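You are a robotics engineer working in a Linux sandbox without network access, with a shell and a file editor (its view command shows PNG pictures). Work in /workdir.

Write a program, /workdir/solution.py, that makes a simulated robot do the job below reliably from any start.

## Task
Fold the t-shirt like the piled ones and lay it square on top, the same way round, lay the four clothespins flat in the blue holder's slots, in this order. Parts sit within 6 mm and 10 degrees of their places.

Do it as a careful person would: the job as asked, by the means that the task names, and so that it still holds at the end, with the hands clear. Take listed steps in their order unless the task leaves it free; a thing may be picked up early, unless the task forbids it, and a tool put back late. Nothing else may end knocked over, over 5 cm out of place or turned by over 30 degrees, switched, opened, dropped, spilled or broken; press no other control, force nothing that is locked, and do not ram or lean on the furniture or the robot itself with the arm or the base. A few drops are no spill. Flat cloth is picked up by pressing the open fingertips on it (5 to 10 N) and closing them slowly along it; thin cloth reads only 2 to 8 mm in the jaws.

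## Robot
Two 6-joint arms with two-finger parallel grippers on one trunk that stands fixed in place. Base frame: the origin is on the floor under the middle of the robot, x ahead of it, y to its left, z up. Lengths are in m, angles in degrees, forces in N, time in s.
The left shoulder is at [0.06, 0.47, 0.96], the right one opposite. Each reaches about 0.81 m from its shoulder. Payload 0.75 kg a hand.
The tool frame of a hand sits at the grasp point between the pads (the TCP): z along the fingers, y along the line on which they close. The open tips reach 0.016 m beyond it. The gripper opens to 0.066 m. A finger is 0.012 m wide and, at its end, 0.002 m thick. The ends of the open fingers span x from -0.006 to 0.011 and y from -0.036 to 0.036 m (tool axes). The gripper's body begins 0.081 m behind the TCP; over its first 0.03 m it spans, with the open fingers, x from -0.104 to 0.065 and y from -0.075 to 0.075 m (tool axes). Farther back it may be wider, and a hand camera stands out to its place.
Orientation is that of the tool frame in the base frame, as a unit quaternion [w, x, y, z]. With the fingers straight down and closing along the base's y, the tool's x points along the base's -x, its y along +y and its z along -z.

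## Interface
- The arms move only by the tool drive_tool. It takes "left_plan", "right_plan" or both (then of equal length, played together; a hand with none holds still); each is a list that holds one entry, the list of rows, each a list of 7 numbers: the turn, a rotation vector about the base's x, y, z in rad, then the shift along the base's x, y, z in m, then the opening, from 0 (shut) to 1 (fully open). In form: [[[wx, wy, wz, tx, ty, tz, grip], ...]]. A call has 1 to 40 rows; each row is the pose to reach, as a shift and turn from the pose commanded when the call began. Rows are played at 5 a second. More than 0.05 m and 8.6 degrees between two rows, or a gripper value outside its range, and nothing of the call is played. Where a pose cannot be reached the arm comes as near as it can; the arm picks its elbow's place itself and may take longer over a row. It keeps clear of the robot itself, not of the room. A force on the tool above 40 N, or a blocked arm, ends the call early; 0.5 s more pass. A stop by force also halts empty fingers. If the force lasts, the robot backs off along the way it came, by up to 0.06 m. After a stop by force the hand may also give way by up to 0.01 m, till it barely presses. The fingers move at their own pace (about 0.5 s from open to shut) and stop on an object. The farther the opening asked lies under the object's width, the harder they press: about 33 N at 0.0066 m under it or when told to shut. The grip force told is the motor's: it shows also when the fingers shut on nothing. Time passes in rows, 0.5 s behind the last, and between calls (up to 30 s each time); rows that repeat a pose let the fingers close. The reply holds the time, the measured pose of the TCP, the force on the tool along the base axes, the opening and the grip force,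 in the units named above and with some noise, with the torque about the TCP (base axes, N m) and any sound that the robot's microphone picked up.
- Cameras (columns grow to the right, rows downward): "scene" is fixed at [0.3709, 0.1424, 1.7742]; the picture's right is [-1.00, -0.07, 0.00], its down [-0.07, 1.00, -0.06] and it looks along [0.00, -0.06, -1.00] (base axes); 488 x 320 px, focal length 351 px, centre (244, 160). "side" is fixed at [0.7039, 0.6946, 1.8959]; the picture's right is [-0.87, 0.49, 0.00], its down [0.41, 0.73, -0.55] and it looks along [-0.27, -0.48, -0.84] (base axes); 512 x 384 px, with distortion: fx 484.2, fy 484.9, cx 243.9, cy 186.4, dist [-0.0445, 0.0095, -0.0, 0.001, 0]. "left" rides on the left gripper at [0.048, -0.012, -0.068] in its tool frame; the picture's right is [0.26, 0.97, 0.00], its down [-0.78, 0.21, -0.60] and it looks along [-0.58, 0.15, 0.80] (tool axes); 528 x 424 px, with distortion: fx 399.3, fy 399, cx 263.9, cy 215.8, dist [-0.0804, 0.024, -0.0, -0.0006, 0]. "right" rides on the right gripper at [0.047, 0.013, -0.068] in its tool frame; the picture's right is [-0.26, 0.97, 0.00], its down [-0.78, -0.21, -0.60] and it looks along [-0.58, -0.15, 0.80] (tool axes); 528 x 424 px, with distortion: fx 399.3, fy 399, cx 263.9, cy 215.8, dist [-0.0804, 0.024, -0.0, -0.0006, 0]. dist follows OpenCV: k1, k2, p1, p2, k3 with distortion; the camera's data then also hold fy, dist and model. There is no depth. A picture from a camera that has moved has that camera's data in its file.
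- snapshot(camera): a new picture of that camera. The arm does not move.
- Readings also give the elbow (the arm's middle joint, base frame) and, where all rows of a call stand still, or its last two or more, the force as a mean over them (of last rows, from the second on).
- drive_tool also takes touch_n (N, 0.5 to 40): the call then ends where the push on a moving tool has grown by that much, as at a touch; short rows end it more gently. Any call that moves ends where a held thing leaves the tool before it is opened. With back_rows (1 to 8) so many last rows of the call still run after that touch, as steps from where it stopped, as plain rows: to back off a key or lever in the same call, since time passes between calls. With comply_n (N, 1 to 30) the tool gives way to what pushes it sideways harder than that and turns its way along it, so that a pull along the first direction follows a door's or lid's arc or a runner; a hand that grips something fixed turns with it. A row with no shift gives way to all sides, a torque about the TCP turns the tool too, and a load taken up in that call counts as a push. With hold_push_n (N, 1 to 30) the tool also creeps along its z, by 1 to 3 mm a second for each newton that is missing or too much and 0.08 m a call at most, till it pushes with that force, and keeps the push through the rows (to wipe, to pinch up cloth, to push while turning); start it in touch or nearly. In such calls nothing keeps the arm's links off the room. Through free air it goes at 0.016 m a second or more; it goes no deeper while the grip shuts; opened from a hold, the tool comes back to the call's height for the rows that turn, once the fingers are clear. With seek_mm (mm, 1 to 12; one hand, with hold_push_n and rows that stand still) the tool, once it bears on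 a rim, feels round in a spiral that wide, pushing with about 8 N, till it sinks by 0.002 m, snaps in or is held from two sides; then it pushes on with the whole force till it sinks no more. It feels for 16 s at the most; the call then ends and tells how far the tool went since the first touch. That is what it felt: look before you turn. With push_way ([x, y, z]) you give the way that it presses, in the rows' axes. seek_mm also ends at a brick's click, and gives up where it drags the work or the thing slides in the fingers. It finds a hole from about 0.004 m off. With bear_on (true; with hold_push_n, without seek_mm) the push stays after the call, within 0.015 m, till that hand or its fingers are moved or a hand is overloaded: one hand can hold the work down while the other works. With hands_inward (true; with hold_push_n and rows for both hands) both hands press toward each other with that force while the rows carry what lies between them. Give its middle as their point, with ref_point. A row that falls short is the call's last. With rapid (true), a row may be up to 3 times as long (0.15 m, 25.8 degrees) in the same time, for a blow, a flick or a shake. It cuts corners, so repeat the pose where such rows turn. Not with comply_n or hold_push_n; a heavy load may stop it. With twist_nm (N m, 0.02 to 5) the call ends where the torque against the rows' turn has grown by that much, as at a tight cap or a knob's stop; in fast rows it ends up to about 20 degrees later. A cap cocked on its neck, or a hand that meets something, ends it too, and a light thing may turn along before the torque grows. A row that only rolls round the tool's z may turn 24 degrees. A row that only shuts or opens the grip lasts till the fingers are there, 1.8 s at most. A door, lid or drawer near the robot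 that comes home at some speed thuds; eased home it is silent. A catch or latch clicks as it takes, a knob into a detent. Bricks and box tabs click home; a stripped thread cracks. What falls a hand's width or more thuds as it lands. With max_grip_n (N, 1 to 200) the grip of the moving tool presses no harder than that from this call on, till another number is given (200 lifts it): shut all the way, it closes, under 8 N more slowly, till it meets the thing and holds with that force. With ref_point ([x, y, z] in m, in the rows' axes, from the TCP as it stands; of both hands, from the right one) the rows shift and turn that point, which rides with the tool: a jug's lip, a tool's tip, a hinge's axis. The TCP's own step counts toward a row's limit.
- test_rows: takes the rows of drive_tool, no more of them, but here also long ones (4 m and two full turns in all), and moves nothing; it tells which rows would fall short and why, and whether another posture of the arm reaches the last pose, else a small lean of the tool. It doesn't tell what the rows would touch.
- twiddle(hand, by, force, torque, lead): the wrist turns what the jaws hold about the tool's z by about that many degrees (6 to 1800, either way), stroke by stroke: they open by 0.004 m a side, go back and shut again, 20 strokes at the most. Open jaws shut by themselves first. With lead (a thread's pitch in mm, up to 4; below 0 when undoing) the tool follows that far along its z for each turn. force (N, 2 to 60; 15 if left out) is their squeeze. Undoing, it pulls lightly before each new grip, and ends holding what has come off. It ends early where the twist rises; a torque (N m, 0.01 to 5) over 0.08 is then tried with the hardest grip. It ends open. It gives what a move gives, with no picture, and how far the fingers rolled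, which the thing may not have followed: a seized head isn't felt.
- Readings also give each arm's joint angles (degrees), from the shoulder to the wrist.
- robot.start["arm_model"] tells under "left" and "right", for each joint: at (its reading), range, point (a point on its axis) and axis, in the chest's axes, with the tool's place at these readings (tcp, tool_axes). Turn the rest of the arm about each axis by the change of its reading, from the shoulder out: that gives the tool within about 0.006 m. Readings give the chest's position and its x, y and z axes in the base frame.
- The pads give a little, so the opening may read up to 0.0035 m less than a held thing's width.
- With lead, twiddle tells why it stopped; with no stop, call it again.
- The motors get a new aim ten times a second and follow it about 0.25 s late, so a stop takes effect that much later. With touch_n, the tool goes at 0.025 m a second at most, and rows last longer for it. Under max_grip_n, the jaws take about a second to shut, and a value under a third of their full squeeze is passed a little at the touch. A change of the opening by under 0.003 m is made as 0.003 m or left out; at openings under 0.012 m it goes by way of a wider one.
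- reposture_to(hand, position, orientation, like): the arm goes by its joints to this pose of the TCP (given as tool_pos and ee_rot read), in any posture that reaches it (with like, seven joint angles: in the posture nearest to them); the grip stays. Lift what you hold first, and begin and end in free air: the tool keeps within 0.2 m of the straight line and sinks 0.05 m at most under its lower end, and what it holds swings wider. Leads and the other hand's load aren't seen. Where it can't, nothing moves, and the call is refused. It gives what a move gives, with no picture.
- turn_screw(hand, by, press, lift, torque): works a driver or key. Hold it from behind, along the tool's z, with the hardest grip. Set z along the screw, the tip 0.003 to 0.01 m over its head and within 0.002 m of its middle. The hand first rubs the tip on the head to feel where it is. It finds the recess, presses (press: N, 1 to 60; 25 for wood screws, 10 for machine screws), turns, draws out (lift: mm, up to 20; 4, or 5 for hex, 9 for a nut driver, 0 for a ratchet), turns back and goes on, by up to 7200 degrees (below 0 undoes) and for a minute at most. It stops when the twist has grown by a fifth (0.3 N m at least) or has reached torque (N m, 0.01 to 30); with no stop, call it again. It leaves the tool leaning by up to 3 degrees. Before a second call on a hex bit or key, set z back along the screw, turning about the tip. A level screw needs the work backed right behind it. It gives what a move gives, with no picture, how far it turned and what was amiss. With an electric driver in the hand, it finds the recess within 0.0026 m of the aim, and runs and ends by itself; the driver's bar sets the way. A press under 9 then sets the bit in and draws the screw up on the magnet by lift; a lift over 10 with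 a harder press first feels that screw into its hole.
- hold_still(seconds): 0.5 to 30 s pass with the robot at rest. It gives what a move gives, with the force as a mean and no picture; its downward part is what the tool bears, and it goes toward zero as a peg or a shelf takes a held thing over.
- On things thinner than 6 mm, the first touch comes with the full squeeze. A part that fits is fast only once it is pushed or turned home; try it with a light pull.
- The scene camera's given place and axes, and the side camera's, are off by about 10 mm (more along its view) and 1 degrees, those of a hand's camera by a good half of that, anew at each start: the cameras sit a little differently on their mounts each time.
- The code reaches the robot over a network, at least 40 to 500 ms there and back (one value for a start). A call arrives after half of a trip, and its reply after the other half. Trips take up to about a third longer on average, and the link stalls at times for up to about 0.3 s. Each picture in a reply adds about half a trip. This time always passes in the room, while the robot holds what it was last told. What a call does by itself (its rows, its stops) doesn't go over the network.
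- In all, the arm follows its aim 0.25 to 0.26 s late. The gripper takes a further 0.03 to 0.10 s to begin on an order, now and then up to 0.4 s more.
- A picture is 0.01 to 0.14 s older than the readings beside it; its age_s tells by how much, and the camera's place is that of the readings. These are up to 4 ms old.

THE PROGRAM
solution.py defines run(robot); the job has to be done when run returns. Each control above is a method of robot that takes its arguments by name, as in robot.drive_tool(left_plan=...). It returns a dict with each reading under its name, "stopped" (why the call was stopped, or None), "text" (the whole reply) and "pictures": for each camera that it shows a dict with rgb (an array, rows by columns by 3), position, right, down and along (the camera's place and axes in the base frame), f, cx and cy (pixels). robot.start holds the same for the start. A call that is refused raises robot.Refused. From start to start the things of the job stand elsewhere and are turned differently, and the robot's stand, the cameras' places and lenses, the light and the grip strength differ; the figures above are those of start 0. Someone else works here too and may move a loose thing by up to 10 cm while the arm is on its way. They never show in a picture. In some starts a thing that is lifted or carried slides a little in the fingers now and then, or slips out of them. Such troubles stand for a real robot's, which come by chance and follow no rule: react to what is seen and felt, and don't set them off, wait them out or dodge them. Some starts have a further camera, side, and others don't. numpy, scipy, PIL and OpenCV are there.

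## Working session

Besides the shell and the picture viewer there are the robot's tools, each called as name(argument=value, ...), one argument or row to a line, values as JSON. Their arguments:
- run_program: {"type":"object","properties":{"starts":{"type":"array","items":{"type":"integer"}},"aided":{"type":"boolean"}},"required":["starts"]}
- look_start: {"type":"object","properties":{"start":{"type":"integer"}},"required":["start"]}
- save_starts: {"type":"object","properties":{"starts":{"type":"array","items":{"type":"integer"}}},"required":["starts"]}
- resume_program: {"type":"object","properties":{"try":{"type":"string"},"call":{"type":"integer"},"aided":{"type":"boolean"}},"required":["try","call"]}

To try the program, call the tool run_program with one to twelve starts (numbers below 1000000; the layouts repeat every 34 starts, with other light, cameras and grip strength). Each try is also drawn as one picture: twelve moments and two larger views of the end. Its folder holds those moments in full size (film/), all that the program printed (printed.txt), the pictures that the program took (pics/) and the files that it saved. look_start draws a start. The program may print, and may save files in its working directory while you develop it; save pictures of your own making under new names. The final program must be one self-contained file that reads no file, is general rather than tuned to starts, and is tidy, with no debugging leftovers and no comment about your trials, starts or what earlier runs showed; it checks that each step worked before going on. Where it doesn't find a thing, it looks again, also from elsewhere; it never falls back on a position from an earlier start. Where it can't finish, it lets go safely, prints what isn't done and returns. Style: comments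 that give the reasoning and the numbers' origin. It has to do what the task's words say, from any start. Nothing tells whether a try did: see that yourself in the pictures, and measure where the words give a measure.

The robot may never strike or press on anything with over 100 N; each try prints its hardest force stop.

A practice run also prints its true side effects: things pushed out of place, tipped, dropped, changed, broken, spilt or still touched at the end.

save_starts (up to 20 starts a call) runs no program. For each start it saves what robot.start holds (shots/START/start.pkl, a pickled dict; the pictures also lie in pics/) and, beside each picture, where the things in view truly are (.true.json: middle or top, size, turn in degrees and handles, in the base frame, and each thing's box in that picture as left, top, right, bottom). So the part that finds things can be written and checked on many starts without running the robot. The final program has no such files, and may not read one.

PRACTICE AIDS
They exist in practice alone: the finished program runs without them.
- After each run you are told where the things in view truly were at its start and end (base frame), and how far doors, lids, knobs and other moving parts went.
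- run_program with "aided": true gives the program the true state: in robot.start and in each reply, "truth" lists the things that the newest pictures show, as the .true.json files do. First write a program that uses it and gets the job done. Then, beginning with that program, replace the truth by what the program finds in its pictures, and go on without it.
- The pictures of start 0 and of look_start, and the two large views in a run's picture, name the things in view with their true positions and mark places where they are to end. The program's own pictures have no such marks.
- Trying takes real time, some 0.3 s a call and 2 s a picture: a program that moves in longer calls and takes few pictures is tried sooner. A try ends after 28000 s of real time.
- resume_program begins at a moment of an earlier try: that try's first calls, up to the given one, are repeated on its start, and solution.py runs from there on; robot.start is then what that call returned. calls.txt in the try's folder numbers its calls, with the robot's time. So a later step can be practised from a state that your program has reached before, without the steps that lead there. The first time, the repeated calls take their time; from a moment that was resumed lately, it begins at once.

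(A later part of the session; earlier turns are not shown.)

```bash
cd /workdir && cat dev/f5_find.py dev/f6_survey.py dev/f8_pins.py dev/dbg.py dev/y1.py
```

```text
# ---------------------------------------------------------------- finding things

# Lengths and widths, measured in the hand camera's pictures. A pin's and a slot's u runs along
# them, the holder's across its slots, and the pile's toward the collars.
PIN, PIN_TOP = box(0.084, 0.016), 0.016
HOLDER, HOLDER_TOP = box(0.132, 0.106), 0.013
SLOT_PITCH, SLOT_FLOOR = 0.0333, 0.006
PILE = mirrored([(-0.112, 0.0), (-0.109, 0.06), (-0.102, 0.082), (-0.09, 0.088), (0.0, 0.0915), (0.088, 0.09),
                 (0.099, 0.065), (0.109, 0.048), (0.098, 0.02), (0.096, 0.0)])
PILE_TOP, PILE_RIM = 0.042, 0.03       # its height, and that of the upper shirt's rounded edge
WORKSPACE = Frame(0.5, 0.1, 0), 0.65   # a square that holds all the table within the arms' reach


def match_shape(inside, outside, area, step, polygon, band, yaws):
    """How well a shape fits at each cell of a map and at each yaw.

    The score is the mean of `inside` within the shape plus that of `outside` in a band round it.
    Returns a function that gives the best frame and its score, and then strikes that place out.
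    """
    cells = int((np.linalg.norm(polygon, axis=1).max() + band) / step) + 1
    grid = np.stack(np.meshgrid(*[np.arange(-cells, cells + 1) * step] * 2, indexing="ij"), -1).reshape(-1, 2)
    scores = []
    for yaw in yaws:
        off = signed_distance(grid @ about_z(np.radians(yaw))[:2, :2], polygon).reshape(2 * cells + 1, -1)
        parts = (inside, off <= 0), (outside, (off > band / 3) & (off <= band))
        scores.append(sum(cv2.filter2D(image, -1, (part / part.sum()).astype(np.float32),
                                       borderType=cv2.BORDER_CONSTANT) for image, part in parts))
    best, which = np.max(scores, 0), np.argmax(scores, 0)
    places = (np.moveaxis(np.indices(best.shape), 0, -1) - len(best) // 2) * step

    def next_best():
        cell = np.unravel_index(best.argmax(), best.shape)
        frame, score = area.shifted(*places[cell], yaws[which[cell]]), float(best[cell])
        own = (places - places[cell]) @ about_z(np.radians(yaws[which[cell]]))[:2, :2]
        best[(abs(own) < abs(polygon).max(0) * 1.5).all(-1)] = -1
        return frame, score

    return next_best


def evidence(pictures, kind, area, half, height, step):
    """A map that is 1 where the pictures show a kind of thing, -1 on bare table and 0 where neither is seen."""
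    maps = [p.from_above(p.kinds[kind] * 1.0 - (p.kinds["table"] & ~p.kinds[kind]), area, half, height, step)
            for p in pictures]
    return np.sum(maps, 0) / np.maximum(np.sum(np.abs(maps), 0), 1)


def fit_outline(pictures, kind, frame, polygon, heights, gate=0.025, doubt=(0.02, 0.02, 0.15)):
    """Move a frame till an upright prism in it has the outline that the pictures show.

    Also gives how many outline pixels lie within 3 mm of the prism.
    """
    rim = np.concatenate([[p.on_plane(pixels, TABLE + h) for h in heights]
                          for p in pictures if len(pixels := thinned(p.rim(kind), 1500))]
                         + [np.zeros((len(heights), 0, 3))], 1)

    def moved(x):
        return frame.shifted(x[0], x[1], np.degrees(x[2]))

    def misses(x, rim):
        return np.min([signed_distance(moved(x).local(level), polygon) for level in rim], 0)

    rim = rim[:, abs(misses(np.zeros(3), rim)) < gate]
    used = rim[:, thinned(np.arange(rim.shape[1]), 250)]
    x = robust_fit(lambda x: misses(x, used), doubt, (0.015, 0.006, 0.002))
    return moved(x), int((abs(misses(x, rim)) < 0.003).sum())


def find_shirt(pictures):
    """The flat shirt's frame, at the middle of its hem and pointing to its collar, or None."""
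    seen = evidence(pictures, "cloth", *WORKSPACE, 0.003, 0.008)
    middle = np.array([0.22, 0.0])
    frame, score = match_shape(seen, -seen, WORKSPACE[0], 0.008, SHIRT - middle, 0.04, range(-45, 46, 5))()
    if score > 0.8:                    # 2 for a shirt in full view, so two fifths of it must show
        return fit_outline(pictures, "cloth", frame, SHIRT - middle, [0.003])[0].shifted(*-middle)


def find_pile(pictures, shirt):
    """The pile's frame, or None. The flat shirt, if given, is left out of the search."""
    seen = evidence(pictures, "cloth", *WORKSPACE, PILE_RIM, 0.005)
    grid = (np.arange(len(seen)) - len(seen) // 2) * 0.005
    cells = WORKSPACE[0](grid[:, None, None], grid[:, None]).reshape(-1, 3)
    seen[signed_distance(shirt.local(cells), SHIRT).reshape(seen.shape) < 0.02] = -1
    frame, score = match_shape(seen, -seen, WORKSPACE[0], 0.005, PILE, 0.03, range(-90, 90, 5))()
    if score > 1.3:                    # the neckline's hollow tells which way round it lies
        fits = [fit_outline(pictures, "cloth", frame.shifted(0, 0, yaw), PILE, [PILE_RIM]) for yaw in (0, 180)]
        return max(fits, key=lambda fit: fit[1])[0]


def find_holder(pictures):
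    """The holder's frame, or None."""
    seen = evidence(pictures, "holder", *WORKSPACE, 0.008, 0.004)
    frame, score = match_shape(seen, -seen, WORKSPACE[0], 0.004, HOLDER, 0.02, range(-90, 90, 6))()
    if score > 1.1:
        return fit_outline(pictures, "holder", frame, HOLDER, [0.001, HOLDER_TOP])[0]


def slots_of(holder):
    return [holder.shifted(SLOT_PITCH * k, 0, 90) for k in (-1.5, -0.5, 0.5, 1.5)]


def measure_pin(picture, pin, height):
    """The middle and axis of the wood round a frame, or None unless that is as long and as full as a pin."""
    for _ in range(3):
        wood = picture.from_above(picture.kinds["wood"], pin, 0.06, height + PIN_TOP / 2, 0.0005)
        cells = np.argwhere(wood > 0.5) * 0.0005 - 0.06
        cells = cells[abs(cells[:, 1]) < 0.014]
        if len(cells) * 0.0005 ** 2 < 0.0006:                  # half of what a pin covers
            return None
        low, high = np.percentile(cells, [1, 99], axis=0)
        spread = np.cov(cells.T)
        pin = pin.shifted(*(low + high) / 2, np.degrees(np.arctan2(2 * spread[0, 1], spread[0, 0] - spread[1, 1])) / 2)
    return pin if 0.074 < high[0] - low[0] < 0.102 else None


def find_pins(picture, near, half, height=0.0):
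    """Frames of the pins that show whole within `half` of a point, lying `height` above the table."""
    area, kinds = frame_at(near, 0), picture.kinds
    wood, clear = (picture.from_above(mask, area, half, height + PIN_TOP / 2, 0.002)
                   for mask in (kinds["wood"], grown(kinds["table"] | kinds["holder"], 5) & ~kinds["wood"]))
    next_best, pins = match_shape(wood, clear, area, 0.002, PIN, 0.014, range(-90, 90, 6)), []
    while (match := next_best())[1] > 1.25:
        pin = measure_pin(picture, match[0], height)
        if pin and not nearest(pins, pin.origin, 0.012):
            pins.append(pin)
    return pins
# ---------------------------------------------------------------- the survey

# Views of the flat shirt as (u, v, distance, yaw, lean). They differ widely in the wrist's three
# angles, which is what tells the joints' offsets apart.
SHIRT_VIEWS = {
    "left": [(0.2, 0, 0.42, -15, -10), (0.25, 0.1, 0.3, -60, 0), (0.1, -0.05, 0.3, -90, -20),
             (0.3, -0.17, 0.25, -20, 20), (0.28, 0.1, 0.3, 60, 0), (0.02, 0.12, 0.2, 80, -10)],
    "right": [(0.2, -0.1, 0.45, 45, 10), (0.3, -0.2, 0.3, 40, 25), (0.2, -0.1, 0.45, 80, 10),
              (0.05, -0.12, 0.3, 130, 0), (0.02, -0.16, 0.2, 50, 0)]}


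def survey_shirt(robot, left, right):
    """Find the flat shirt and calibrate both arms on it. Returns its frame."""
    right.park()
    left.park()
    pictures = [Picture(robot.snapshot(camera="scene")["pictures"]["scene"])]
    for spot in ([0.45, 0.3], [0.5, 0.0], [0.65, 0.45], None):
        if shirt := find_shirt(pictures):
            break
        if spot is None:
            raise Unfinished("no flat shirt found")
        pictures.append(left.view(np.array([*spot, TABLE]), 0.45, -30, 0))
    pictures = []
    for arm in (right, left):
        pictures += [arm.view(shirt(u, v), *how) for u, v, *how in SHIRT_VIEWS[arm.side]]
        if arm is right:
            arm.park()
    shirt, misses = calibrate([left, right], pictures, shirt)
    if np.median(misses) > 0.008:      # a good fit leaves about 0.002 rad
        raise Unfinished("the shirt's outline does not fit the pictures")
    left.park()
    return shirt


def scan(right, shirt, wanted):
    """Pictures of the table on the shirt's right, from one place after another, till `wanted` finds enough."""
    pictures = []
    for u, v, yaw in ((0.1, -0.32, 10), (0.32, -0.42, 20), (0.06, -0.5, 0), (0.25, -0.28, 50), (0.0, -0.32, 90),
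                      (0.15, -0.5, 90), (0.2, -0.4, -40), (0.3, -0.58, -10), (0.1, -0.12, 60)):
        right.rise(0.14)
        pictures.append(right.view(shirt(u, v), 0.4, yaw, -8, grip=0.0))
        if found := wanted(pictures):
            return found


def pins_in(pictures):
    """All pins that the pictures show, each as the newest picture has it."""
    pins = []
    for picture in pictures[::-1]:
        if not hasattr(picture, "pins"):
            picture.pins = find_pins(picture, picture.on_plane([[264, 170]], TABLE)[0], 0.32)
        pins += [pin for pin in picture.pins if all(apart(pin.origin, other.origin) > 0.014 for other in pins)]
    return pins
# ---------------------------------------------------------------- pins

PIN_GRIP = 0.006                       # fingertips over a pin's underside: they hold its upper two thirds
PIN_OPENING = 0.036 / FULL_GAP         # 10 mm to spare on either side of a pin


def pin_axes(tip, yaw):
    """Fingers down and closing across a pin."""
    return within_reach("right", tip, tool_axes(easy_yaw("right", tip, yaw)))


def pick_pin(right, pin, height=0.0):
    """Lift the pin that lies at or near a frame. Returns its middle and its axis in the tool frame, or None."""
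    right.rise(0.07)
    for _ in range(4):
        # Someone may move it up to 0.1 m, so the last look is from just above it.
        picture = right.view(pin(0, 0, height), 0.17, easy_yaw("right", pin.origin, pin.yaw), 0, PIN_OPENING)
        seen = nearest(find_pins(picture, pin.origin, 0.09, height), pin.origin, 0.03)
        if not seen:
            return None
        moved, pin = apart(seen.origin, pin.origin), seen
        if moved < 0.012:
            break
    tip = pin(0, 0, height + PIN_GRIP)
    R = pin_axes(tip, pin.yaw)
    right.move([(tip + UP * 0.04, R)])
    right.settle(tip + UP * 0.018, R, 0.002)
    right.move([(tip, R)], touch_n=12)
    right.settle(tip, R, 0.0025)
    right.send([[0] * 7], max_grip_n=15)
    held = right.axes.T @ (pin(0, 0, height) - right.tip), right.axes.T @ pin.u
    right.rise(height + 0.06)
    if 0.007 < right.gap < 0.02:
        return held[0] * [1, 0, 1], np.sign(held[1][0])
    return None


def put_pin(right, held, place, floor):
    """Lay the held pin at a frame, on a floor this high over the table."""
    R = pin_axes(place.origin, place.yaw)
    tip = place(0, 0, floor) - R @ held[0]
    right.travel(tip + UP * 0.055, R)
    right.move([(tip + UP * 0.028, R)])
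    right.settle(tip + UP * 0.016, R, 0.0012)
    right.move([(tip, R)], touch_n=8)
    right.send([[0] * 6 + [(right.gap + 0.011) / FULL_GAP]])
    right.move([(right.tip + UP * 0.02, R), (right.tip + UP * 0.07, R)], pace=0.5)
import pickle, time, traceback
LOG = open('log.txt', 'w')
np.set_printoptions(suppress=True, linewidth=170, precision=4)
def log(*a): print(*a, file=LOG, flush=True)
TRUTH = [None]; COUNT = [0]; JOINTS = []
def thing(name):
    return [t for t in TRUTH[0] or [] if t['name'] == name]
def true_frame(truth):
    sh = [t for t in truth if t['name'] == 'orange t-shirt'][0]
    oc = np.array(sh['own_corners']); o = (oc[0] + oc[1]) / 2
    return Frame(o[0], o[1], heading_of(np.array(sh['neck']) - o))
def err(a, b, per=360):
    return None if a is None or b is None else (*(b.local(a.origin) * 1000).round(1).tolist(), round(wrap(a.yaw - b.yaw, per), 1))
def tf(t): return Frame(*t['centre'][:2], t['yaw'])
def report(S, tag):
    sh = thing('orange t-shirt')
    if not sh: return
    sh = sh[0]
    log('>>', tag, [tuple(int(round(1000 * x)) for x in [*S.local(np.array(p)), p[2] - TABLE]) for p in sh['own_corners'] + [sh['neck']]], sh['lies_open'], round((sh['top_z'] - TABLE) * 1000))
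def keep(p, tag, at=None):
    pic = dict(rgb=p.rgb, f=p.K[0, 0], fy=p.K[1, 1], cx=p.K[0, 2], cy=p.K[1, 2], dist=p.dist, position=p.place, right=p.axes[:, 0], down=p.axes[:, 1], along=p.axes[:, 2])
    pickle.dump(dict(pic=pic, truth=TRUTH[0], at=at, extra={k: v for k, v in vars(p).items() if k not in ('rgb', 'kinds', 'pins')}), open(f'{tag}.pkl', 'wb'))
    return p
def fixed(robot, cam, tag):
    if cam not in robot.start['pictures']: cam = 'scene'
    r = robot.snapshot(camera=cam); TRUTH[0] = r.get('truth'); return keep(Picture(r['pictures'][cam]), tag)
def show(arm, tag, S=None):
    r = arm.reading; tip = arm.tip
    if S is not None: tip = np.r_[S.local(tip), tip[2] - TABLE]
    log(f"{tag} t={r['clock']} {arm.side[0]} tip={(tip*1000).round(1)} z={arm.axes[:,2].round(2)} q={np.degrees(arm.joints).round()} F={arm.force} gap={arm.gap} {(r.get('stopped') or '')[:70]}")
STAGE = ['s']
def stage(name): STAGE[0] = name; COUNT[0] = 0; log('==', name)
_look = Arm.look
def look(self):
    p = _look(self); TRUTH[0] = self.reading.get('truth'); tag = f'{STAGE[0]}{COUNT[0]}'; COUNT[0] += 1
    log('  pic', tag, self.side); return keep(p, tag, p.on_plane([[264, 130]], TABLE)[0])
Arm.look = look
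_move = move
def move(ways, *a, **k):
    before = {arm: (arm.joints, arm.slack.copy(), arm.tip) for arm in ways}
    ok = _move(ways, *a, **k)
    for arm, way in ways.items():
        miss = np.linalg.norm(arm.tip - way[-1][0]); text = arm.reading['text'].split('\n')
        goal = inverse(arm.side, *way[-1], arm.joints + arm.offsets) - arm.offsets
        JOINTS.append(dict(side=arm.side, q0=before[arm][0], s0=before[arm][1], goal=goal, q=arm.joints, s=arm.slack.copy(), n=len(way), opt=k, ok=ok, d=way[-1][0] - before[arm][2], miss=arm.tip - way[-1][0], F=arm.force))
        if miss > 0.02 or not ok: log('   SHORT', arm.side, round(miss, 3), way[-1][0].round(3), (arm.reading['stopped'] or '')[:90], [l[:5] + l[55:170] for l in text if 'short' in l][:1])
    return ok
def guarded(job):
    def run(robot):
        try: job(robot)
        except Exception as e: log(traceback.format_exc()); print('ERR', repr(e)[:200])
        pickle.dump(JOINTS, open('joints.pkl', 'wb'))
    return run
@guarded
def run(robot):
    rd = dict(robot.start); L, R = Arm(robot, 'left', rd), Arm(robot, 'right', rd); T = true_frame(robot.start['truth'])
    stage('C'); S = survey_shirt(robot, L, R); log('shirt', err(S, T), np.degrees(L.offsets).round(1), np.degrees(R.offsets).round(1))
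    stage('S'); allt = {}
    def wanted(ps):
        for t in TRUTH[0]:
            if 'yaw' in t: allt[t['name'], tuple(t['centre'])] = t
        pins, H, P = pins_in(ps), find_holder(ps), find_pile(ps, S)
        g = lambda n: [tf(t) for t in sorted(allt.values(), key=lambda t: -t['centre'][2]) if t['name'] == n]
        log(len(ps), 'H', err(H, (g('blue holder') + [None])[0], 180), 'P', err(P, (g('folded orange t-shirt') + [None])[0] and g('folded orange t-shirt')[0].shifted(0, 0, 90), 180), [err(p, nearest(g('clothespin'), p.origin, 1), 180) for p in pins])
        return len(pins) >= 4 and H and P and (pins, H, P)
    pins, H, P = scan(R, S, wanted)
    stage('P')
    for d, yaw in ((0.35, 10), (0.35, 60), (0.4, -30)):
        p = R.view(P(0, 0, 0.03), d, yaw, -20, 0); log('pile', err(fit_outline([p], 'cloth', P, PILE, PILE_HEIGHTS)[0], tf(max(thing('folded orange t-shirt'), key=lambda t: t['centre'][2])).shifted(0, 0, 90), 180))
    for k, pin in enumerate(pins[:4]):
        stage(f'K{k}_')
        held = pick_pin(R, pin); show(R, 'picked'); log('held', held)
        if not held: continue
        p = R.view(H(0, 0, 0.01), 0.24, easy_yaw('right', H.origin, H.yaw + 90), 0, None)
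        H1, n = fit_outline([p], 'holder', H, HOLDER, [0.001, HOLDER_TOP]); log('holder', n, err(H1, H), err(H1, tf(thing('blue holder')[0]), 180), [t['centre'] for t in thing('clothespin')], R.tip); H = H1
        put_pin(R, held, slots_of(H)[k], 0.003); show(R, 'put')
        p = R.view(H(0, 0, 0.01), 0.22, easy_yaw('right', H.origin, H.yaw + 90), -15, 0); HT = tf(thing('blue holder')[0])
        log('true', [(err(tf(t), HT.shifted(0, 0, 90), 180), t['centre'][2], t['tilt']) for t in thing('clothespin') if apart(t['centre'], HT.origin) < 0.07])
        log('seen', [err(q, H.shifted(0, 0, 90), 180) for q in find_pins(p, H.origin, 0.1, 0.003)])
    R.park()
```

```bash
cd /workdir && cat dev/xc.py dev/xd.py dev/xe.py dev/x8.py
```

```text
def refit(pictures, frame, spot, radius, polygon=SHIRT):
    points = np.concatenate([p.on_plane(cloth_rim(p), RIM_Z) for p in pictures])
    points = thinned(points[np.linalg.norm(points[:, :2] - frame(*spot)[:2], axis=1) < radius], 200)
    def moved(x):
        yaw = frame.yaw + np.degrees(x[2]); o = frame(*spot) + [x[0], x[1], 0] - spot[0] * unit(yaw) - spot[1] * unit(yaw + 90)
        return Frame(o[0], o[1], yaw)
    x = robust_fit(lambda x: signed_distance(moved(x).local(points), polygon), np.array([0.02, 0.02, 0.15]), (0.02, 0.008, 0.003))
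    log('  refit', len(points), (x * [1000, 1000, 57.3]).round(1), np.median(abs(signed_distance(moved(x).local(points), polygon))).round(4))
    return moved(x)
def pinch_axes(arm, spot, inward, hand, tilt):
    """hand=+1: camera faces 90 deg left of inward"""
    yaw = inward + 90 * hand
    out = wrap(heading_of(spot - SHOULDER[arm.side]) - yaw)
    for lean in range(0, 41):
        R = tipped(lean, yaw if abs(out) < 90 else yaw + 180) @ tool_axes(yaw, tilt, inward)
        if spare_reach(arm.side, spot, R) > 0.015: break
    return R
def edge_pinch(arm, edge, inward, hand, S, gap=0.022, outside=0.004, tilt=8, push=6, tag='p'):
    spot = edge + unit(inward) * (gap / 2 - outside); op = gap / FULL_GAP
    R = pinch_axes(arm, spot, inward, hand, tilt)
    arm.move([(spot + UP * 0.06, R)], grip=op)
    arm.move([(spot + UP * 0.022, R)])
    arm.move([(spot + UP * 0.013, R)]); arm.settle(spot + UP * 0.013, R, 0.0015); show(arm, 'hover', S)
    arm.move([(spot + UP * 0.006, R)]); show(arm, 'low', S)
    wig = arm.axes[:, 0] * [1, 1, 0] * 0.0003; n = 5
    arm.send([[0] * 6 + [op]] * 3 + [[0, 0, 0, *(wig * (k % 2 * 2 - 1)), op * (1 - k / n)] for k in range(1, n + 1)] + [[0] * 7], hold_push_n=push, push_way=[0, 0, -1]); show(arm, 'pinch', S)
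    return R
def carry(arm, start, end, R0, R1, arc, S, T, zend=0.02, bow=np.zeros(3), tag='f'):
    mid, half = (start + end) / 2, (start - end) / 2; r = np.linalg.norm(half)
    way = []
    for a in np.arange(15, 181, 15):
        p = mid + half * np.cos(np.radians(a)) + (UP * arc * r + bow) * np.sin(np.radians(a)) + UP * (0.008 + (zend - 0.008) * a / 180)
        way.append((p, within_reach(arm.side, p, blend(R0, R1, a / 180))))
    arm.move(way[:-1]); arm.move(way[-1:]); show(arm, 'down', S)
def release(arm, S, op=0.22):
    R, p = arm.axes, arm.tip
    arm.send([[0] * 6 + [op]])
    back = -R[:, 2] * [1, 1, 0]; back /= max(np.linalg.norm(back), 0.3)
    way = [p + back * 0.025 + UP * 0.008, p + back * 0.035 + UP * 0.06]
    arm.move([(w, within_reach(arm.side, w, R)) for w in way], pace=0.6)
CUFF0, CUFF1 = np.array([0.250, 0.204]), np.array([0.342, 0.261])
def fold_edge(L, S, T, sg, u, du, F, arc=0.8, slack=0.012, tag='h'):
    R0 = edge_pinch(L, S(u, sg * 0.166), S.yaw - sg * 90, sg, S)
    R1 = tool_axes(S.yaw, 45, S.yaw + sg * 90)
    carry(L, S(u, sg * 0.159), S(u + du, sg * (2 * F - 0.166 + 0.008 + slack)), R0, R1, arc, S, T)
    release(L, S)
def fold_cuff(L, S, T, sg, s, du, F, arc=0.6, bow=0.0, slack=0.012, tag='c', tn=32):
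    u, w = CUFF0 + s * (CUFF1 - CUFF0)
    L.move([L.view_pose(S(u - 0.03, sg * (w - 0.02)), 0.22, S.yaw + sg * 32, 0)], grip=1)
    C = refit([snap(L, tag + 'v')], S.shifted(-0.035 + sg * w * sg * 0.21, -sg * 0.02 - sg * 0.21 * u, sg * 12), (u, sg * w), 0.075); report(T, tag + 'v')
    R0 = edge_pinch(L, C(u, sg * w), C.yaw + sg * (32 - 90), sg, S)
    R1 = tool_axes(S.yaw - sg * tn, 45, S.yaw - sg * tn + sg * 90)
    u1, w1 = u + 0.527 * 0.008, w - 0.85 * 0.008
    carry(L, C(u1, sg * w1), S(u1 + du, sg * (2 * F - w1 + slack)), R0, R1, arc, S, T, bow=S.u * bow)
    release(L, S)
def overview(L, S, T, tag):
    L.move([L.view_pose(S(0.14, 0.02), 0.44, S.yaw - 15, -12)], grip=1)
    p = snap(L, tag); report(T, tag); return p

def blob(p, near, z, yaw):
    res = 0.002; g = np.arange(-0.35, 0.35, res); F = Frame(near[0], near[1], yaw)
    U, V = np.meshgrid(g, g, indexing='ij'); uv = p.pixels(F.origin + U[..., None] * F.u + V[..., None] * F.v + UP * z).astype(np.float32)
    m = cv2.remap(colours(p.rgb)[0].astype(np.uint8), uv[..., 0], uv[..., 1], cv2.INTER_NEAREST)
    m = cv2.morphologyEx(m, cv2.MORPH_CLOSE, np.ones((5, 5), np.uint8))
    cs = [c for c in cv2.findContours(m, cv2.RETR_EXTERNAL, cv2.CHAIN_APPROX_NONE)[0] if cv2.contourArea(c) > 1500]
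    c = max(cs, key=lambda c: cv2.pointPolygonTest(c, (175, 175), True))
    (cv_, cu), (a, b), ang = cv2.minAreaRect(c)
    d = wrap(-ang, 90); e = np.array([np.cos(np.radians(d)), np.sin(np.radians(d))]); P = c[:, 0, ::-1] * res - 0.35
    pu, pv = P @ e, P @ [-e[1], e[0]]
    B = F.shifted(0, 0, d).shifted(pu.min(), (pv.min() + pv.max()) / 2)
    log('  blob', B.origin.round(3), round(B.yaw, 1), 'len', round(np.ptp(pu), 3), 'wid', round(np.ptp(pv), 3), 'fill', round(cv2.contourArea(c) / a / b, 2))
    return B, np.ptp(pu), np.ptp(pv)
def park(arm):
    t = arm.tip; p = np.array([0.3, -0.52 * MIRROR[arm.side], 1.02]); up = np.r_[t[:2], max(t[2], 0.9)]
    arm.move([(up, within_reach(arm.side, up, arm.axes)), (p, tool_axes(0))], grip=1)

def fold_side(L, S, T, sg, s, du, F, arc, zend, tag, slack=0.012, tn=32, bow=0.0):
    u, w = CUFF0 + s * (CUFF1 - CUFF0)
    L.move([L.view_pose(S(u - 0.01, sg * (w - 0.01)), 0.22, S.yaw + sg * 32, 0)], grip=1)
    C = refit([snap(L, tag + 'v')], S, (u, sg * w), 0.075); report(T, tag + 'v')
    R0 = edge_pinch(L, C(u, sg * w), C.yaw + sg * (32 - 90), sg, S)
    R1 = tool_axes(S.yaw - sg * tn, 45, S.yaw - sg * tn + sg * 90)
    u1, w1 = u + 0.527 * 0.008, w - 0.85 * 0.008
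    carry(L, C(u1, sg * w1), S(u1 + du, sg * (2 * F - w1 + slack)), R0, R1, arc, S, T, zend=zend, bow=S.u * bow)
    release(L, S)
def slide(arm, c0, c1, yaw, dyaw, S, push=4, z=0.012):
    R = within_reach(arm.side, c0, tool_axes(yaw))
    arm.move([(c0 + UP * (z + 0.05), R)], grip=1); arm.move([(c0 + UP * z, R)])
    arm.send([[0] * 6 + [1]] * 5, hold_push_n=push, push_way=[0, 0, -1]); show(arm, 'press', S)
    t = arm.tip; end = t + (c1 - c0) * [1, 1, 0]; n = int(abs(dyaw) // 20) + 1
    arm.move([(t + (end - t) * k / n, about_z(np.radians(dyaw * k / n)) @ arm.axes) for k in range(1, n + 1)], pace=0.5, hold_push_n=push, push_way=[0, 0, -1]); show(arm, 'slid', S)
    arm.move([(arm.tip + UP * 0.06, arm.axes)])
def top_view(arm, spot, dist, yaw, tag):
    for lean in range(-20, 30, 3):
        R = tool_axes(yaw, lean); tip = spot - R @ (np.array([-0.42, -0.15 * MIRROR[arm.side], 0.89]) * dist + [0.045, 0, -0.084])
        if spare_reach(arm.side, tip, R) > 0.02: break
    arm.move([(tip, R)], grip=1); return snap(arm, tag, spot)
def outline(p, near, z):
    m = cv2.morphologyEx(colours(p.rgb)[0].astype(np.uint8), cv2.MORPH_CLOSE, np.ones((5, 5), np.uint8))
    cs = [c for c in cv2.findContours(m, cv2.RETR_EXTERNAL, cv2.CHAIN_APPROX_NONE)[0] if cv2.contourArea(c) > 1500]
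    c = max(cs, key=lambda c: cv2.pointPolygonTest(c, tuple(map(float, p.pixels(near))), True))
    return p.on_plane(c[:, 0], near[2] + z)
def plan_lay(P, half):
    best = None
    for phi in range(-30, 70, 2):
        for du in np.arange(-0.15, 0.03, 0.01):
            for dv in np.arange(-0.03, 0.12, 0.01):
                A = P.shifted(du, dv, phi - P.yaw); r = lambda s, u, v: np.linalg.norm((A(u, v) - SHOULDER[s])[:2])
                if r('left', 0.10, half) > 0.795 or r('right', 0.10, -half) > 0.795 or r('left', -0.105, half) > 0.76: continue
                cost = np.hypot(du, dv) + 0.0012 * abs(phi - P.yaw)
                if best is None or cost < best[0]: best = cost, A
    return best[1]
def level_axes(side, tip, yaw):
    for lean in range(0, 42):
        R = tool_axes(yaw, lean)
        if spare_reach(side, tip, R) > 0.02: break
    return R
def press_move(arm, c0, c1, yaw, dyaw, S, push=4, z=0.012, early=1.0):
    n = int(max(abs(dyaw) / 10, np.linalg.norm(c1 - c0) / 0.04)) + 1
    lean = max(np.degrees(np.arccos(-level_axes(arm.side, c0 + (c1 - c0) * t, yaw + dyaw * t)[2, 2])) for t in (0, 0.5, 1))
    R = tool_axes(yaw, lean)
    arm.move([(c0 + UP * (z + 0.05), R)], grip=1); arm.move([(c0 + UP * z, R)])
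    arm.send([[0] * 6 + [1]] * 6, hold_push_n=push, push_way=[0, 0, -1]); show(arm, 'press', S)
    t = arm.tip; d = (c1 - c0) * [1, 1, 0]
    arm.move([(t + d * min(1, early * k / n), about_z(np.radians(dyaw * k / n)) @ arm.axes) for k in range(1, n + 1)], pace=0.6, hold_push_n=push, push_way=[0, 0, -1]); show(arm, 'slid', S)
    arm.move([(arm.tip + UP * 0.06, arm.axes)])
def scoop(Rt, spot, m, alpha, beta, B, sgap=0.045):
    R = tipped(beta, m) @ tool_axes(m + 90, alpha); yv = -R[:, 1] * np.sign(R[2, 1]); out = unit(m)
    tip = spot - out * 0.006 + UP * 0.009 - yv * sgap / 2; log('spare', spare_reach('right', tip, R))
    Rt.move([(tip + out * 0.04 + UP * 0.1, R)], grip=sgap / FULL_GAP)
    Rt.move([(tip + out * 0.025 + UP * 0.02, R)]); Rt.move([(tip + out * 0.022 + UP * 0.003, R)]); snap(Rt, 's0'); show(Rt, 's0', B)
    Rt.move([(tip, R)], pace=0.3); Rt.send([[0] * 6 + [0]]); snap(Rt, 's2'); show(Rt, 's2', B)
def back_off(arms):
    play({a: [[0] * 6 + [0.35]] for a in arms}); ways = {}
    for arm in arms:
        R, p = arm.axes, arm.tip; back = -R[:, 2] * [1, 1, 0]; back /= np.linalg.norm(back)
        ways[arm] = [(p + back * 0.04 + UP * 0.005, R), (p + back * 0.07 + UP * 0.1, R)]
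    move(ways, pace=0.5)
def unbend(arm):
    q0 = arm.joints + arm.offsets; q1 = np.radians([50, 10, 80, 0, 90, 50]) * [0.3, 1, 1, 1, 1, 0.3]
    arm.move([forward(arm.side, q0 + (q1 - q0) * np.array([t * t, t ** 0.5, t, t, t, t])) for t in np.linspace(0.05, 1, 20)], grip=1)
def pointing(lean, toward): return tipped(lean, toward) @ -UP
def aimed(R, fingers):
    axis = np.cross(R[:, 2], fingers); size = np.linalg.norm(axis)
    return turn(axis / max(size, 1e-9) * np.arctan2(size, R[:, 2] @ fingers)) @ R
def reaching(side, tip, ideal, lean, toward, margin=0.012):
    """ideal axes with the fingers swung to the reachable direction nearest the wanted"""
    away = heading_of(tip - SHOULDER[side]); wanted = pointing(lean, toward)
    if spare_reach(side, tip, aimed(ideal, wanted)) >= margin: return aimed(ideal, wanted)
    best = outward_axes(side, tip, lean, away, margin + 0.01)[:, 2]
    for share in np.linspace(0, 1, 21):
        d = wanted * (1 - share) + best * share; R = aimed(ideal, d / np.linalg.norm(d))
        if spare_reach(side, tip, R) >= margin: break
    return R
def rect(p, guess, length, z, long=False):
    B, ln, wd = blob(p, guess(length / 2, 0), z, guess.yaw)
    if long and wd > ln:
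        c = B(ln / 2, 0); yaw = guess.yaw + wrap(B.yaw + 90 - guess.yaw, 180); ln, wd = wd, ln; B = Frame(c[0], c[1], yaw).shifted(-ln / 2, 0); log('  turned', yaw)
    return B, ln, wd
def sides(p, B, u, z, wd):
    o = B.local(p.on_plane(cloth_rim(p), TABLE + z)); o = o[(abs(o[:, 0] - u) < 0.01) & (abs(o[:, 1]) < wd / 2 + 0.02)]
    lo, hi = o[o[:, 1] < -0.04, 1], o[o[:, 1] > 0.04, 1]
    out = (np.median(lo) if len(lo) else -wd / 2, np.median(hi) if len(hi) else wd / 2); log('  sides', np.round(out, 3), len(lo), len(hi)); return out
def side_axes(arm, spot, inward, yaw, tilt):
    along = yaw if abs(wrap(heading_of(spot - SHOULDER[arm.side]) - yaw)) < 90 else yaw + 180
    for k in range(0, 41):
        R = tipped(k, along) @ tool_axes(yaw, tilt + k / 4, inward)
        if spare_reach(arm.side, spot, R) > 0.012: break
    log('  side_axes', arm.side, k, round(np.linalg.norm((spot - SHOULDER[arm.side])[:2]), 3)); return R
def side_pinch(grips, B, gap, outside, tilt, thick, push=6):
    """grips: {arm: (edge point, inward, yaw)}"""
    op = gap / FULL_GAP; poses = {}
    for arm, (edge, inward, yaw) in grips.items():
        spot = edge + unit(inward) * (gap / 2 - outside); poses[arm] = spot, side_axes(arm, spot, inward, yaw, tilt)
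    move({a: [(s + UP * 0.1, R)] for a, (s, R) in poses.items()}, grip=op)
    move({a: [(s + UP * (thick + 0.022), R)] for a, (s, R) in poses.items()})
    for arm, (s, R) in poses.items():
        arm.move([(s + UP * (thick + 0.012), R)]); arm.settle(s + UP * (thick + 0.012), R, 0.0015); snap(arm, f'h{arm.side[0]}{int(thick * 1000)}')
        arm.move([(s + UP * (0.006 + thick / 3), R)], pace=0.5); show(arm, 'low', B)
        n = 5; shift = unit(grips[arm][1]) * gap * 0.35
        arm.send([[0] * 6 + [op]] * 3 + [[0, 0, 0, *(shift * k / n), op * (1 - k / n)] for k in range(1, n + 1)] + [[0, 0, 0, *shift, 0]], hold_push_n=push, push_way=[0, 0, -1]); show(arm, 'pinch', B)
        if arm.reading['stopped']: arm.send([[0] * 7])
def held(side, F, u, half, z, flip, lean, inset=25):
    """pose of a side grip: F(u, +-half), cloth corner flipped by `flip` from trailing ahead (0) to trailing behind (180)"""
    sg = -MIRROR[side]; tip = F(u, sg * half, z); inward = F.yaw - sg * 90
    ideal = turn(F.v * np.radians(flip)) @ tool_axes(F.yaw + 180, 90, inward)
    return tip, reaching(side, tip, ideal, lean, inward + sg * inset)
def let_go(arms, wide=0.025, out=0.03):
    ways = {}
    for arm in arms:
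        R = arm.axes; ways[arm] = [(arm.tip + UP * abs(R[2, 1]) * (wide - arm.gap) / 2, R)]
    move(ways, grip=wide / FULL_GAP, pace=0.5); play({a: [[0] * 6 + [a.grip]] for a in arms})
    for arm in arms:
        R, p = arm.axes, arm.tip; back = -R[:, 2] * [1, 1, 0]; back /= np.linalg.norm(back)
        if hasattr(arm, 'out'): back = back + arm.out; back /= np.linalg.norm(back)
        ways[arm] = [(p + back * out + UP * 0.01, R), (p + back * (out + 0.035) + UP * 0.09, R)]
    move(ways, pace=0.5)
def goto(arm, tip, R, grip=None, n=12):
    q0 = arm.joints + arm.offsets; q1 = inverse(arm.side, tip, R, np.zeros(6)); log('  goto', np.degrees(q0).round(), np.degrees(q1).round())
    arm.move([forward(arm.side, q0 + (q1 - q0) * t) for t in np.linspace(1 / n, 1, n)], grip=grip)
def press_path(arm, spots, yaws, S, push=4, z=0.012, pace=0.6):
    lean = max(np.degrees(np.arccos(-level_axes(arm.side, c, y)[2, 2])) for c, y in zip(spots, yaws))
    R = tool_axes(yaws[0], lean); c0 = spots[0]
    goto(arm, c0 + UP * (z + 0.08), R, 1); arm.move([(c0 + UP * (z + 0.03), R)]); arm.move([(c0 + UP * z, R)])
    arm.send([[0] * 6 + [1]] * 6, hold_push_n=push, push_way=[0, 0, -1]); show(arm, 'press', S)
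    t, R = arm.tip, arm.axes; way = []
    for a, b, ya, yb in zip(spots, spots[1:], yaws, yaws[1:]):
        n = int(max(abs(yb - ya) / 6, np.linalg.norm(b - a) / 0.024)) + 1
        way += [(t + (a + (b - a) * k / n - c0), about_z(np.radians(ya + (yb - ya) * k / n - yaws[0])) @ R) for k in range(1, n + 1)]
    arm.move(way, hold_push_n=push, push_way=[0, 0, -1]); show(arm, 'slid', S)
    arm.move([(arm.tip + UP * 0.07, arm.axes)])
V = {  # option, du, gap, tilt, ramp power
 2: ('Y', 0.038, 0.026, 10, 1.4), 3: ('Y', 0.036, 0.032, 12, 1.4), 7: ('Y', 0.038, 0.026, 10, 1.8), 9: ('Y', 0.040, 0.032, 8, 1.2),
 0: ('Y', 0.036, 0.026, 10, 1.4), 30: ('Y', 0.038, 0.022, 10, 1.6),
 4: ('Z', 0.038, 0.026, 10, 1.4), 10: ('Z', 0.036, 0.032, 12, 1.2), 33: ('Z', 0.040, 0.026, 10, 1.8), 8: ('Z', 0.038, 0.022, 10, 1.4),
}
def run(robot):
    L, Rt, S, T = setup(robot, True); S0 = S
    v = V[start_id(robot)]; log(v); opt, du, gap, tilt, power = v; F = 0.093
    TRUTH[0] = robot.start['truth']
    if not thing('folded orange t-shirt') or len(thing('clothespin')) < 4: Rt.move([Rt.view_pose(np.array([0.52, -0.12, 0.78]), 0.45, 20, 0)]); snap(Rt, 'tmp'); park(Rt)
    pile = max(thing('folded orange t-shirt'), key=lambda t: t['centre'][2]); log('pile', pile['centre'], pile['yaw'])
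    c = S0(*T.local(np.array(pile['centre']))); P = Frame(c[0], c[1], pile['yaw'] + 90 + S0.yaw - T.yaw); PT = Frame(*pile['centre'][:2], pile['yaw'] + 90)
    ylim = max(t['centre'][1] + 0.042 * abs(np.sin(np.radians(t['yaw']))) + 0.008 for t in thing('clothespin')) + 0.02
    ylim = max(ylim, 0.0); hx = S0.origin[0]; log('ylim', ylim, 'hem', S0.origin)
    fold_side(L, S, T, 1, 0.5, du, F, 0.5, 0.022, 'l')
    d = 0.0
    while np.linalg.norm((S(0.29, -0.225 + d) - SHOULDER['left'])[:2]) > 0.66: d += 0.01
    if d > 0.015:
        slide(L, S(0.22, 0.06), S(0.22, 0.06 + d), S.yaw - 90, 0, S); S = S.shifted(0, d)
        S = refit([overview(L, S, T, 'V1b')], S, (0.22, -0.2), 0.25)
    fold_side(L, S, T, -1, 0.5, du, F, 0.5, 0.03, 'r')
    B, ln, wd = rect(overview(L, S, T, 'V2'), S, 0.44, 0.006, True)
    G = Frame(max(0.31, hx - 0.01), ylim + 0.095, 0)
    if opt == 'Y':
        press_path(L, [B(0.235, 0), G(0.235, 0)], [B.yaw - 90, G.yaw - 90], B)
    else:
        c = np.array([hx + 0.22, S0.origin[1] + 0.05, TABLE]); c[0] = min(c[0], 0.56)
        press_path(L, [B(0.235, 0), c, c, G(0.21, 0)], [B.yaw + 90, B.yaw + 80, -105, -110], B)
    p = overview(L, G, T, 'V2b'); B, ln, wd = rect(p, G, 0.44, 0.006, True)
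    if opt == 'Z' and abs(B.yaw) > 6:
        press_path(L, [B(0.36, 0), G(0.36, 0)], [B.yaw - 90, -90], B)
        p = overview(L, G, T, 'V2c'); B, ln, wd = rect(p, G, 0.44, 0.006, True)
    def pick(B, ug, wd, thick, tag, gap):
        p = top_view(L, B(ug + 0.02, 0), 0.28, B.yaw - 15, tag); lo, hi = sides(p, B, ug, thick * 0.6, wd)
        goto(L, B(ug, hi + 0.03, 0.2), tool_axes(B.yaw + 180, 10, B.yaw - 90)); goto(Rt, B(ug + 0.03, lo - 0.08, 0.2), within_reach('right', B(ug + 0.03, lo - 0.08, 0.2), tool_axes(B.yaw + 180, 15, B.yaw + 90)))
        side_pinch({Rt: (B(ug, lo), B.yaw + 90, B.yaw + 180), L: (B(ug, hi), B.yaw - 90, B.yaw + 180)}, B, gap, 0.006, tilt + (thick > 0.012) * 5, thick)
        a, b = L.tip, Rt.tip; m = (a + b) / 2; return Frame(m[0], m[1], B.yaw), np.linalg.norm((a - b)[:2]) / 2 + 0.002
    def go(way, half, pace=0.7):
        move({a: [held(a.side, F, u, half, z, flip, lean) for F, u, z, flip, lean in way] for a in (L, Rt)}, pace=pace)
    A, half = pick(B, 0.022 if opt == 'Y' else 0.045, wd, 0.008, 'e1', gap); log('half', half)
    H = 0.2; adv = 0.195 if opt == 'Y' else 0.19; top = 0.0
    while np.linalg.norm((A(top + adv, -half) - SHOULDER['right'])[:2]) > 0.745 and A(top, 0)[0] > hx - 0.03: top -= 0.005
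    log('top', top)
    go([(A, top * t, 0.015 + (H - 0.015) * t, 90 * t ** 0.7, 15 + 20 * t) for t in np.linspace(0.1, 1, 10)], half); show(L, 'top', A); show(Rt, 'top', A); fixed(robot, 'side', 'top'); report(A, 'top')
    go([(A, top + adv * t, 0.028 + (H - 0.028) * (1 - t ** power), 90 + 90 * t ** 1.5, 35 + 10 * t) for t in np.linspace(0.1, 1, 12)], half); show(L, 'end', A); show(Rt, 'end', A); fixed(robot, 'side', 'down'); report(A, 'down')
    L.out, Rt.out = A.v, -A.v; let_go([L, Rt]); park(Rt)
    G = A.shifted(top - 0.01, 0)
    p = top_view(L, G(0.11, 0), 0.36, -20, 'V3'); B, ln, wd = rect(p, G, 0.22, 0.012); report(B, 'V3')
    w = unit(P.yaw - 52); ug = 0.07
    if opt == 'Y':
        c = np.array([max(hx + 0.12, 0.42), ylim + 0.16, TABLE]); G = Frame(max(0.29, hx - 0.03), ylim + 0.1, 0)
        press_path(L, [B(ln / 2, 0), c, c, G(ln / 2, 0)], [B.yaw - 135, B.yaw - 125, 45, 50], B, z=0.018)
        p = top_view(L, G(0.11, 0), 0.36, -20, 'V4'); B, ln, wd = rect(p, G, 0.22, 0.012); report(B, 'V4')
        A, half = pick(B, 0.048, wd, 0.022, 'e2', gap + 0.008); log('half', half); drop = ln - 0.048; s = 0.03
        while np.linalg.norm((P(ug, half) - w * s - SHOULDER['left'])[:2]) > 0.755: s += 0.005
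        E = Frame(*(P.origin - w * s)[:2], P.yaw); log('s', s)
        go([(A, 0.06 * t, 0.025 + 0.235 * t, 90 * t ** 0.7, 18 + 17 * t) for t in np.linspace(0.1, 1, 10)], half); show(L, 'hang', A); show(Rt, 'hang', A)
        a, b = A(0.06, 0), E(ug - drop - 0.03, 0)
        go([(Frame(*(a + (b - a) * t)[:2], A.yaw + (E.yaw - A.yaw) * t), 0, 0.26, 90, 35) for t in np.linspace(0.2, 1, 5)], half); fixed(robot, 'side', 'y0')
        base = 0.042 if s < 0.05 else 0.0
        go([(E, ug - (drop + 0.03) * (1 - t), 0.075 + (base + drop - 0.075) * (1 - t ** power), 90 + 90 * t ** 1.5, 35 + 10 * t) for t in np.linspace(0, 1, 12)], half); show(L, 'laid', P); show(Rt, 'laid', P); fixed(robot, 'side', 'y1'); report(PT, 'y1')
        L.out = E.v; let_go([L], 0.035); unbend(L)
    else:
        s = 0.0; u = ln - 0.047
        lo, hi = sides(top_view(L, B(u - 0.02, -0.02), 0.28, B.yaw - 15, 'e2'), B, u, 0.013, wd); park(L)
        side_pinch({Rt: (B(u, lo), B.yaw + 90, B.yaw)}, B, gap + 0.008, 0.006, tilt + 5, 0.022); half = wd / 2 - 0.012
        t0 = Rt.tip; E = Frame(*(P.origin - w * 0.2)[:2], P.yaw); s = 0.2; e = E(ug, -half)
        Rt.move([held('right', Frame(*(t0 + (e - t0) * t)[:2], B.yaw + (P.yaw - B.yaw) * t), 0, 0, 0.03 + 0.05 * min(1, 2 * t), 180, 40) for t in np.linspace(0.05, 1, 8)], pace=0.6)
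    L.move([L.view_pose(P(-0.03, 0.1, 0.03), 0.5, -40, 15)], grip=1); snap(L, 'y2'); report(PT, 'y2')
    Rt.move([held('right', Frame(*(P.origin - w * s * (1 - t))[:2], P.yaw), ug, half, 0.075 - 0.008 * t, 180, 45) for t in np.linspace(0.1, 1, 8)], pace=0.5); show(Rt, 'dragged', P); snap(L, 'y3'); report(PT, 'y3')
    Rt.out = -P.v; let_go([Rt], 0.035); snap(L, 'y4'); park(L); unbend(Rt)
    top_view(Rt, P(-0.03, 0, 0.05), 0.42, 25, 'V5'); report(PT, 'V5'); park(Rt); fixed(robot, 'side', 'end')
```

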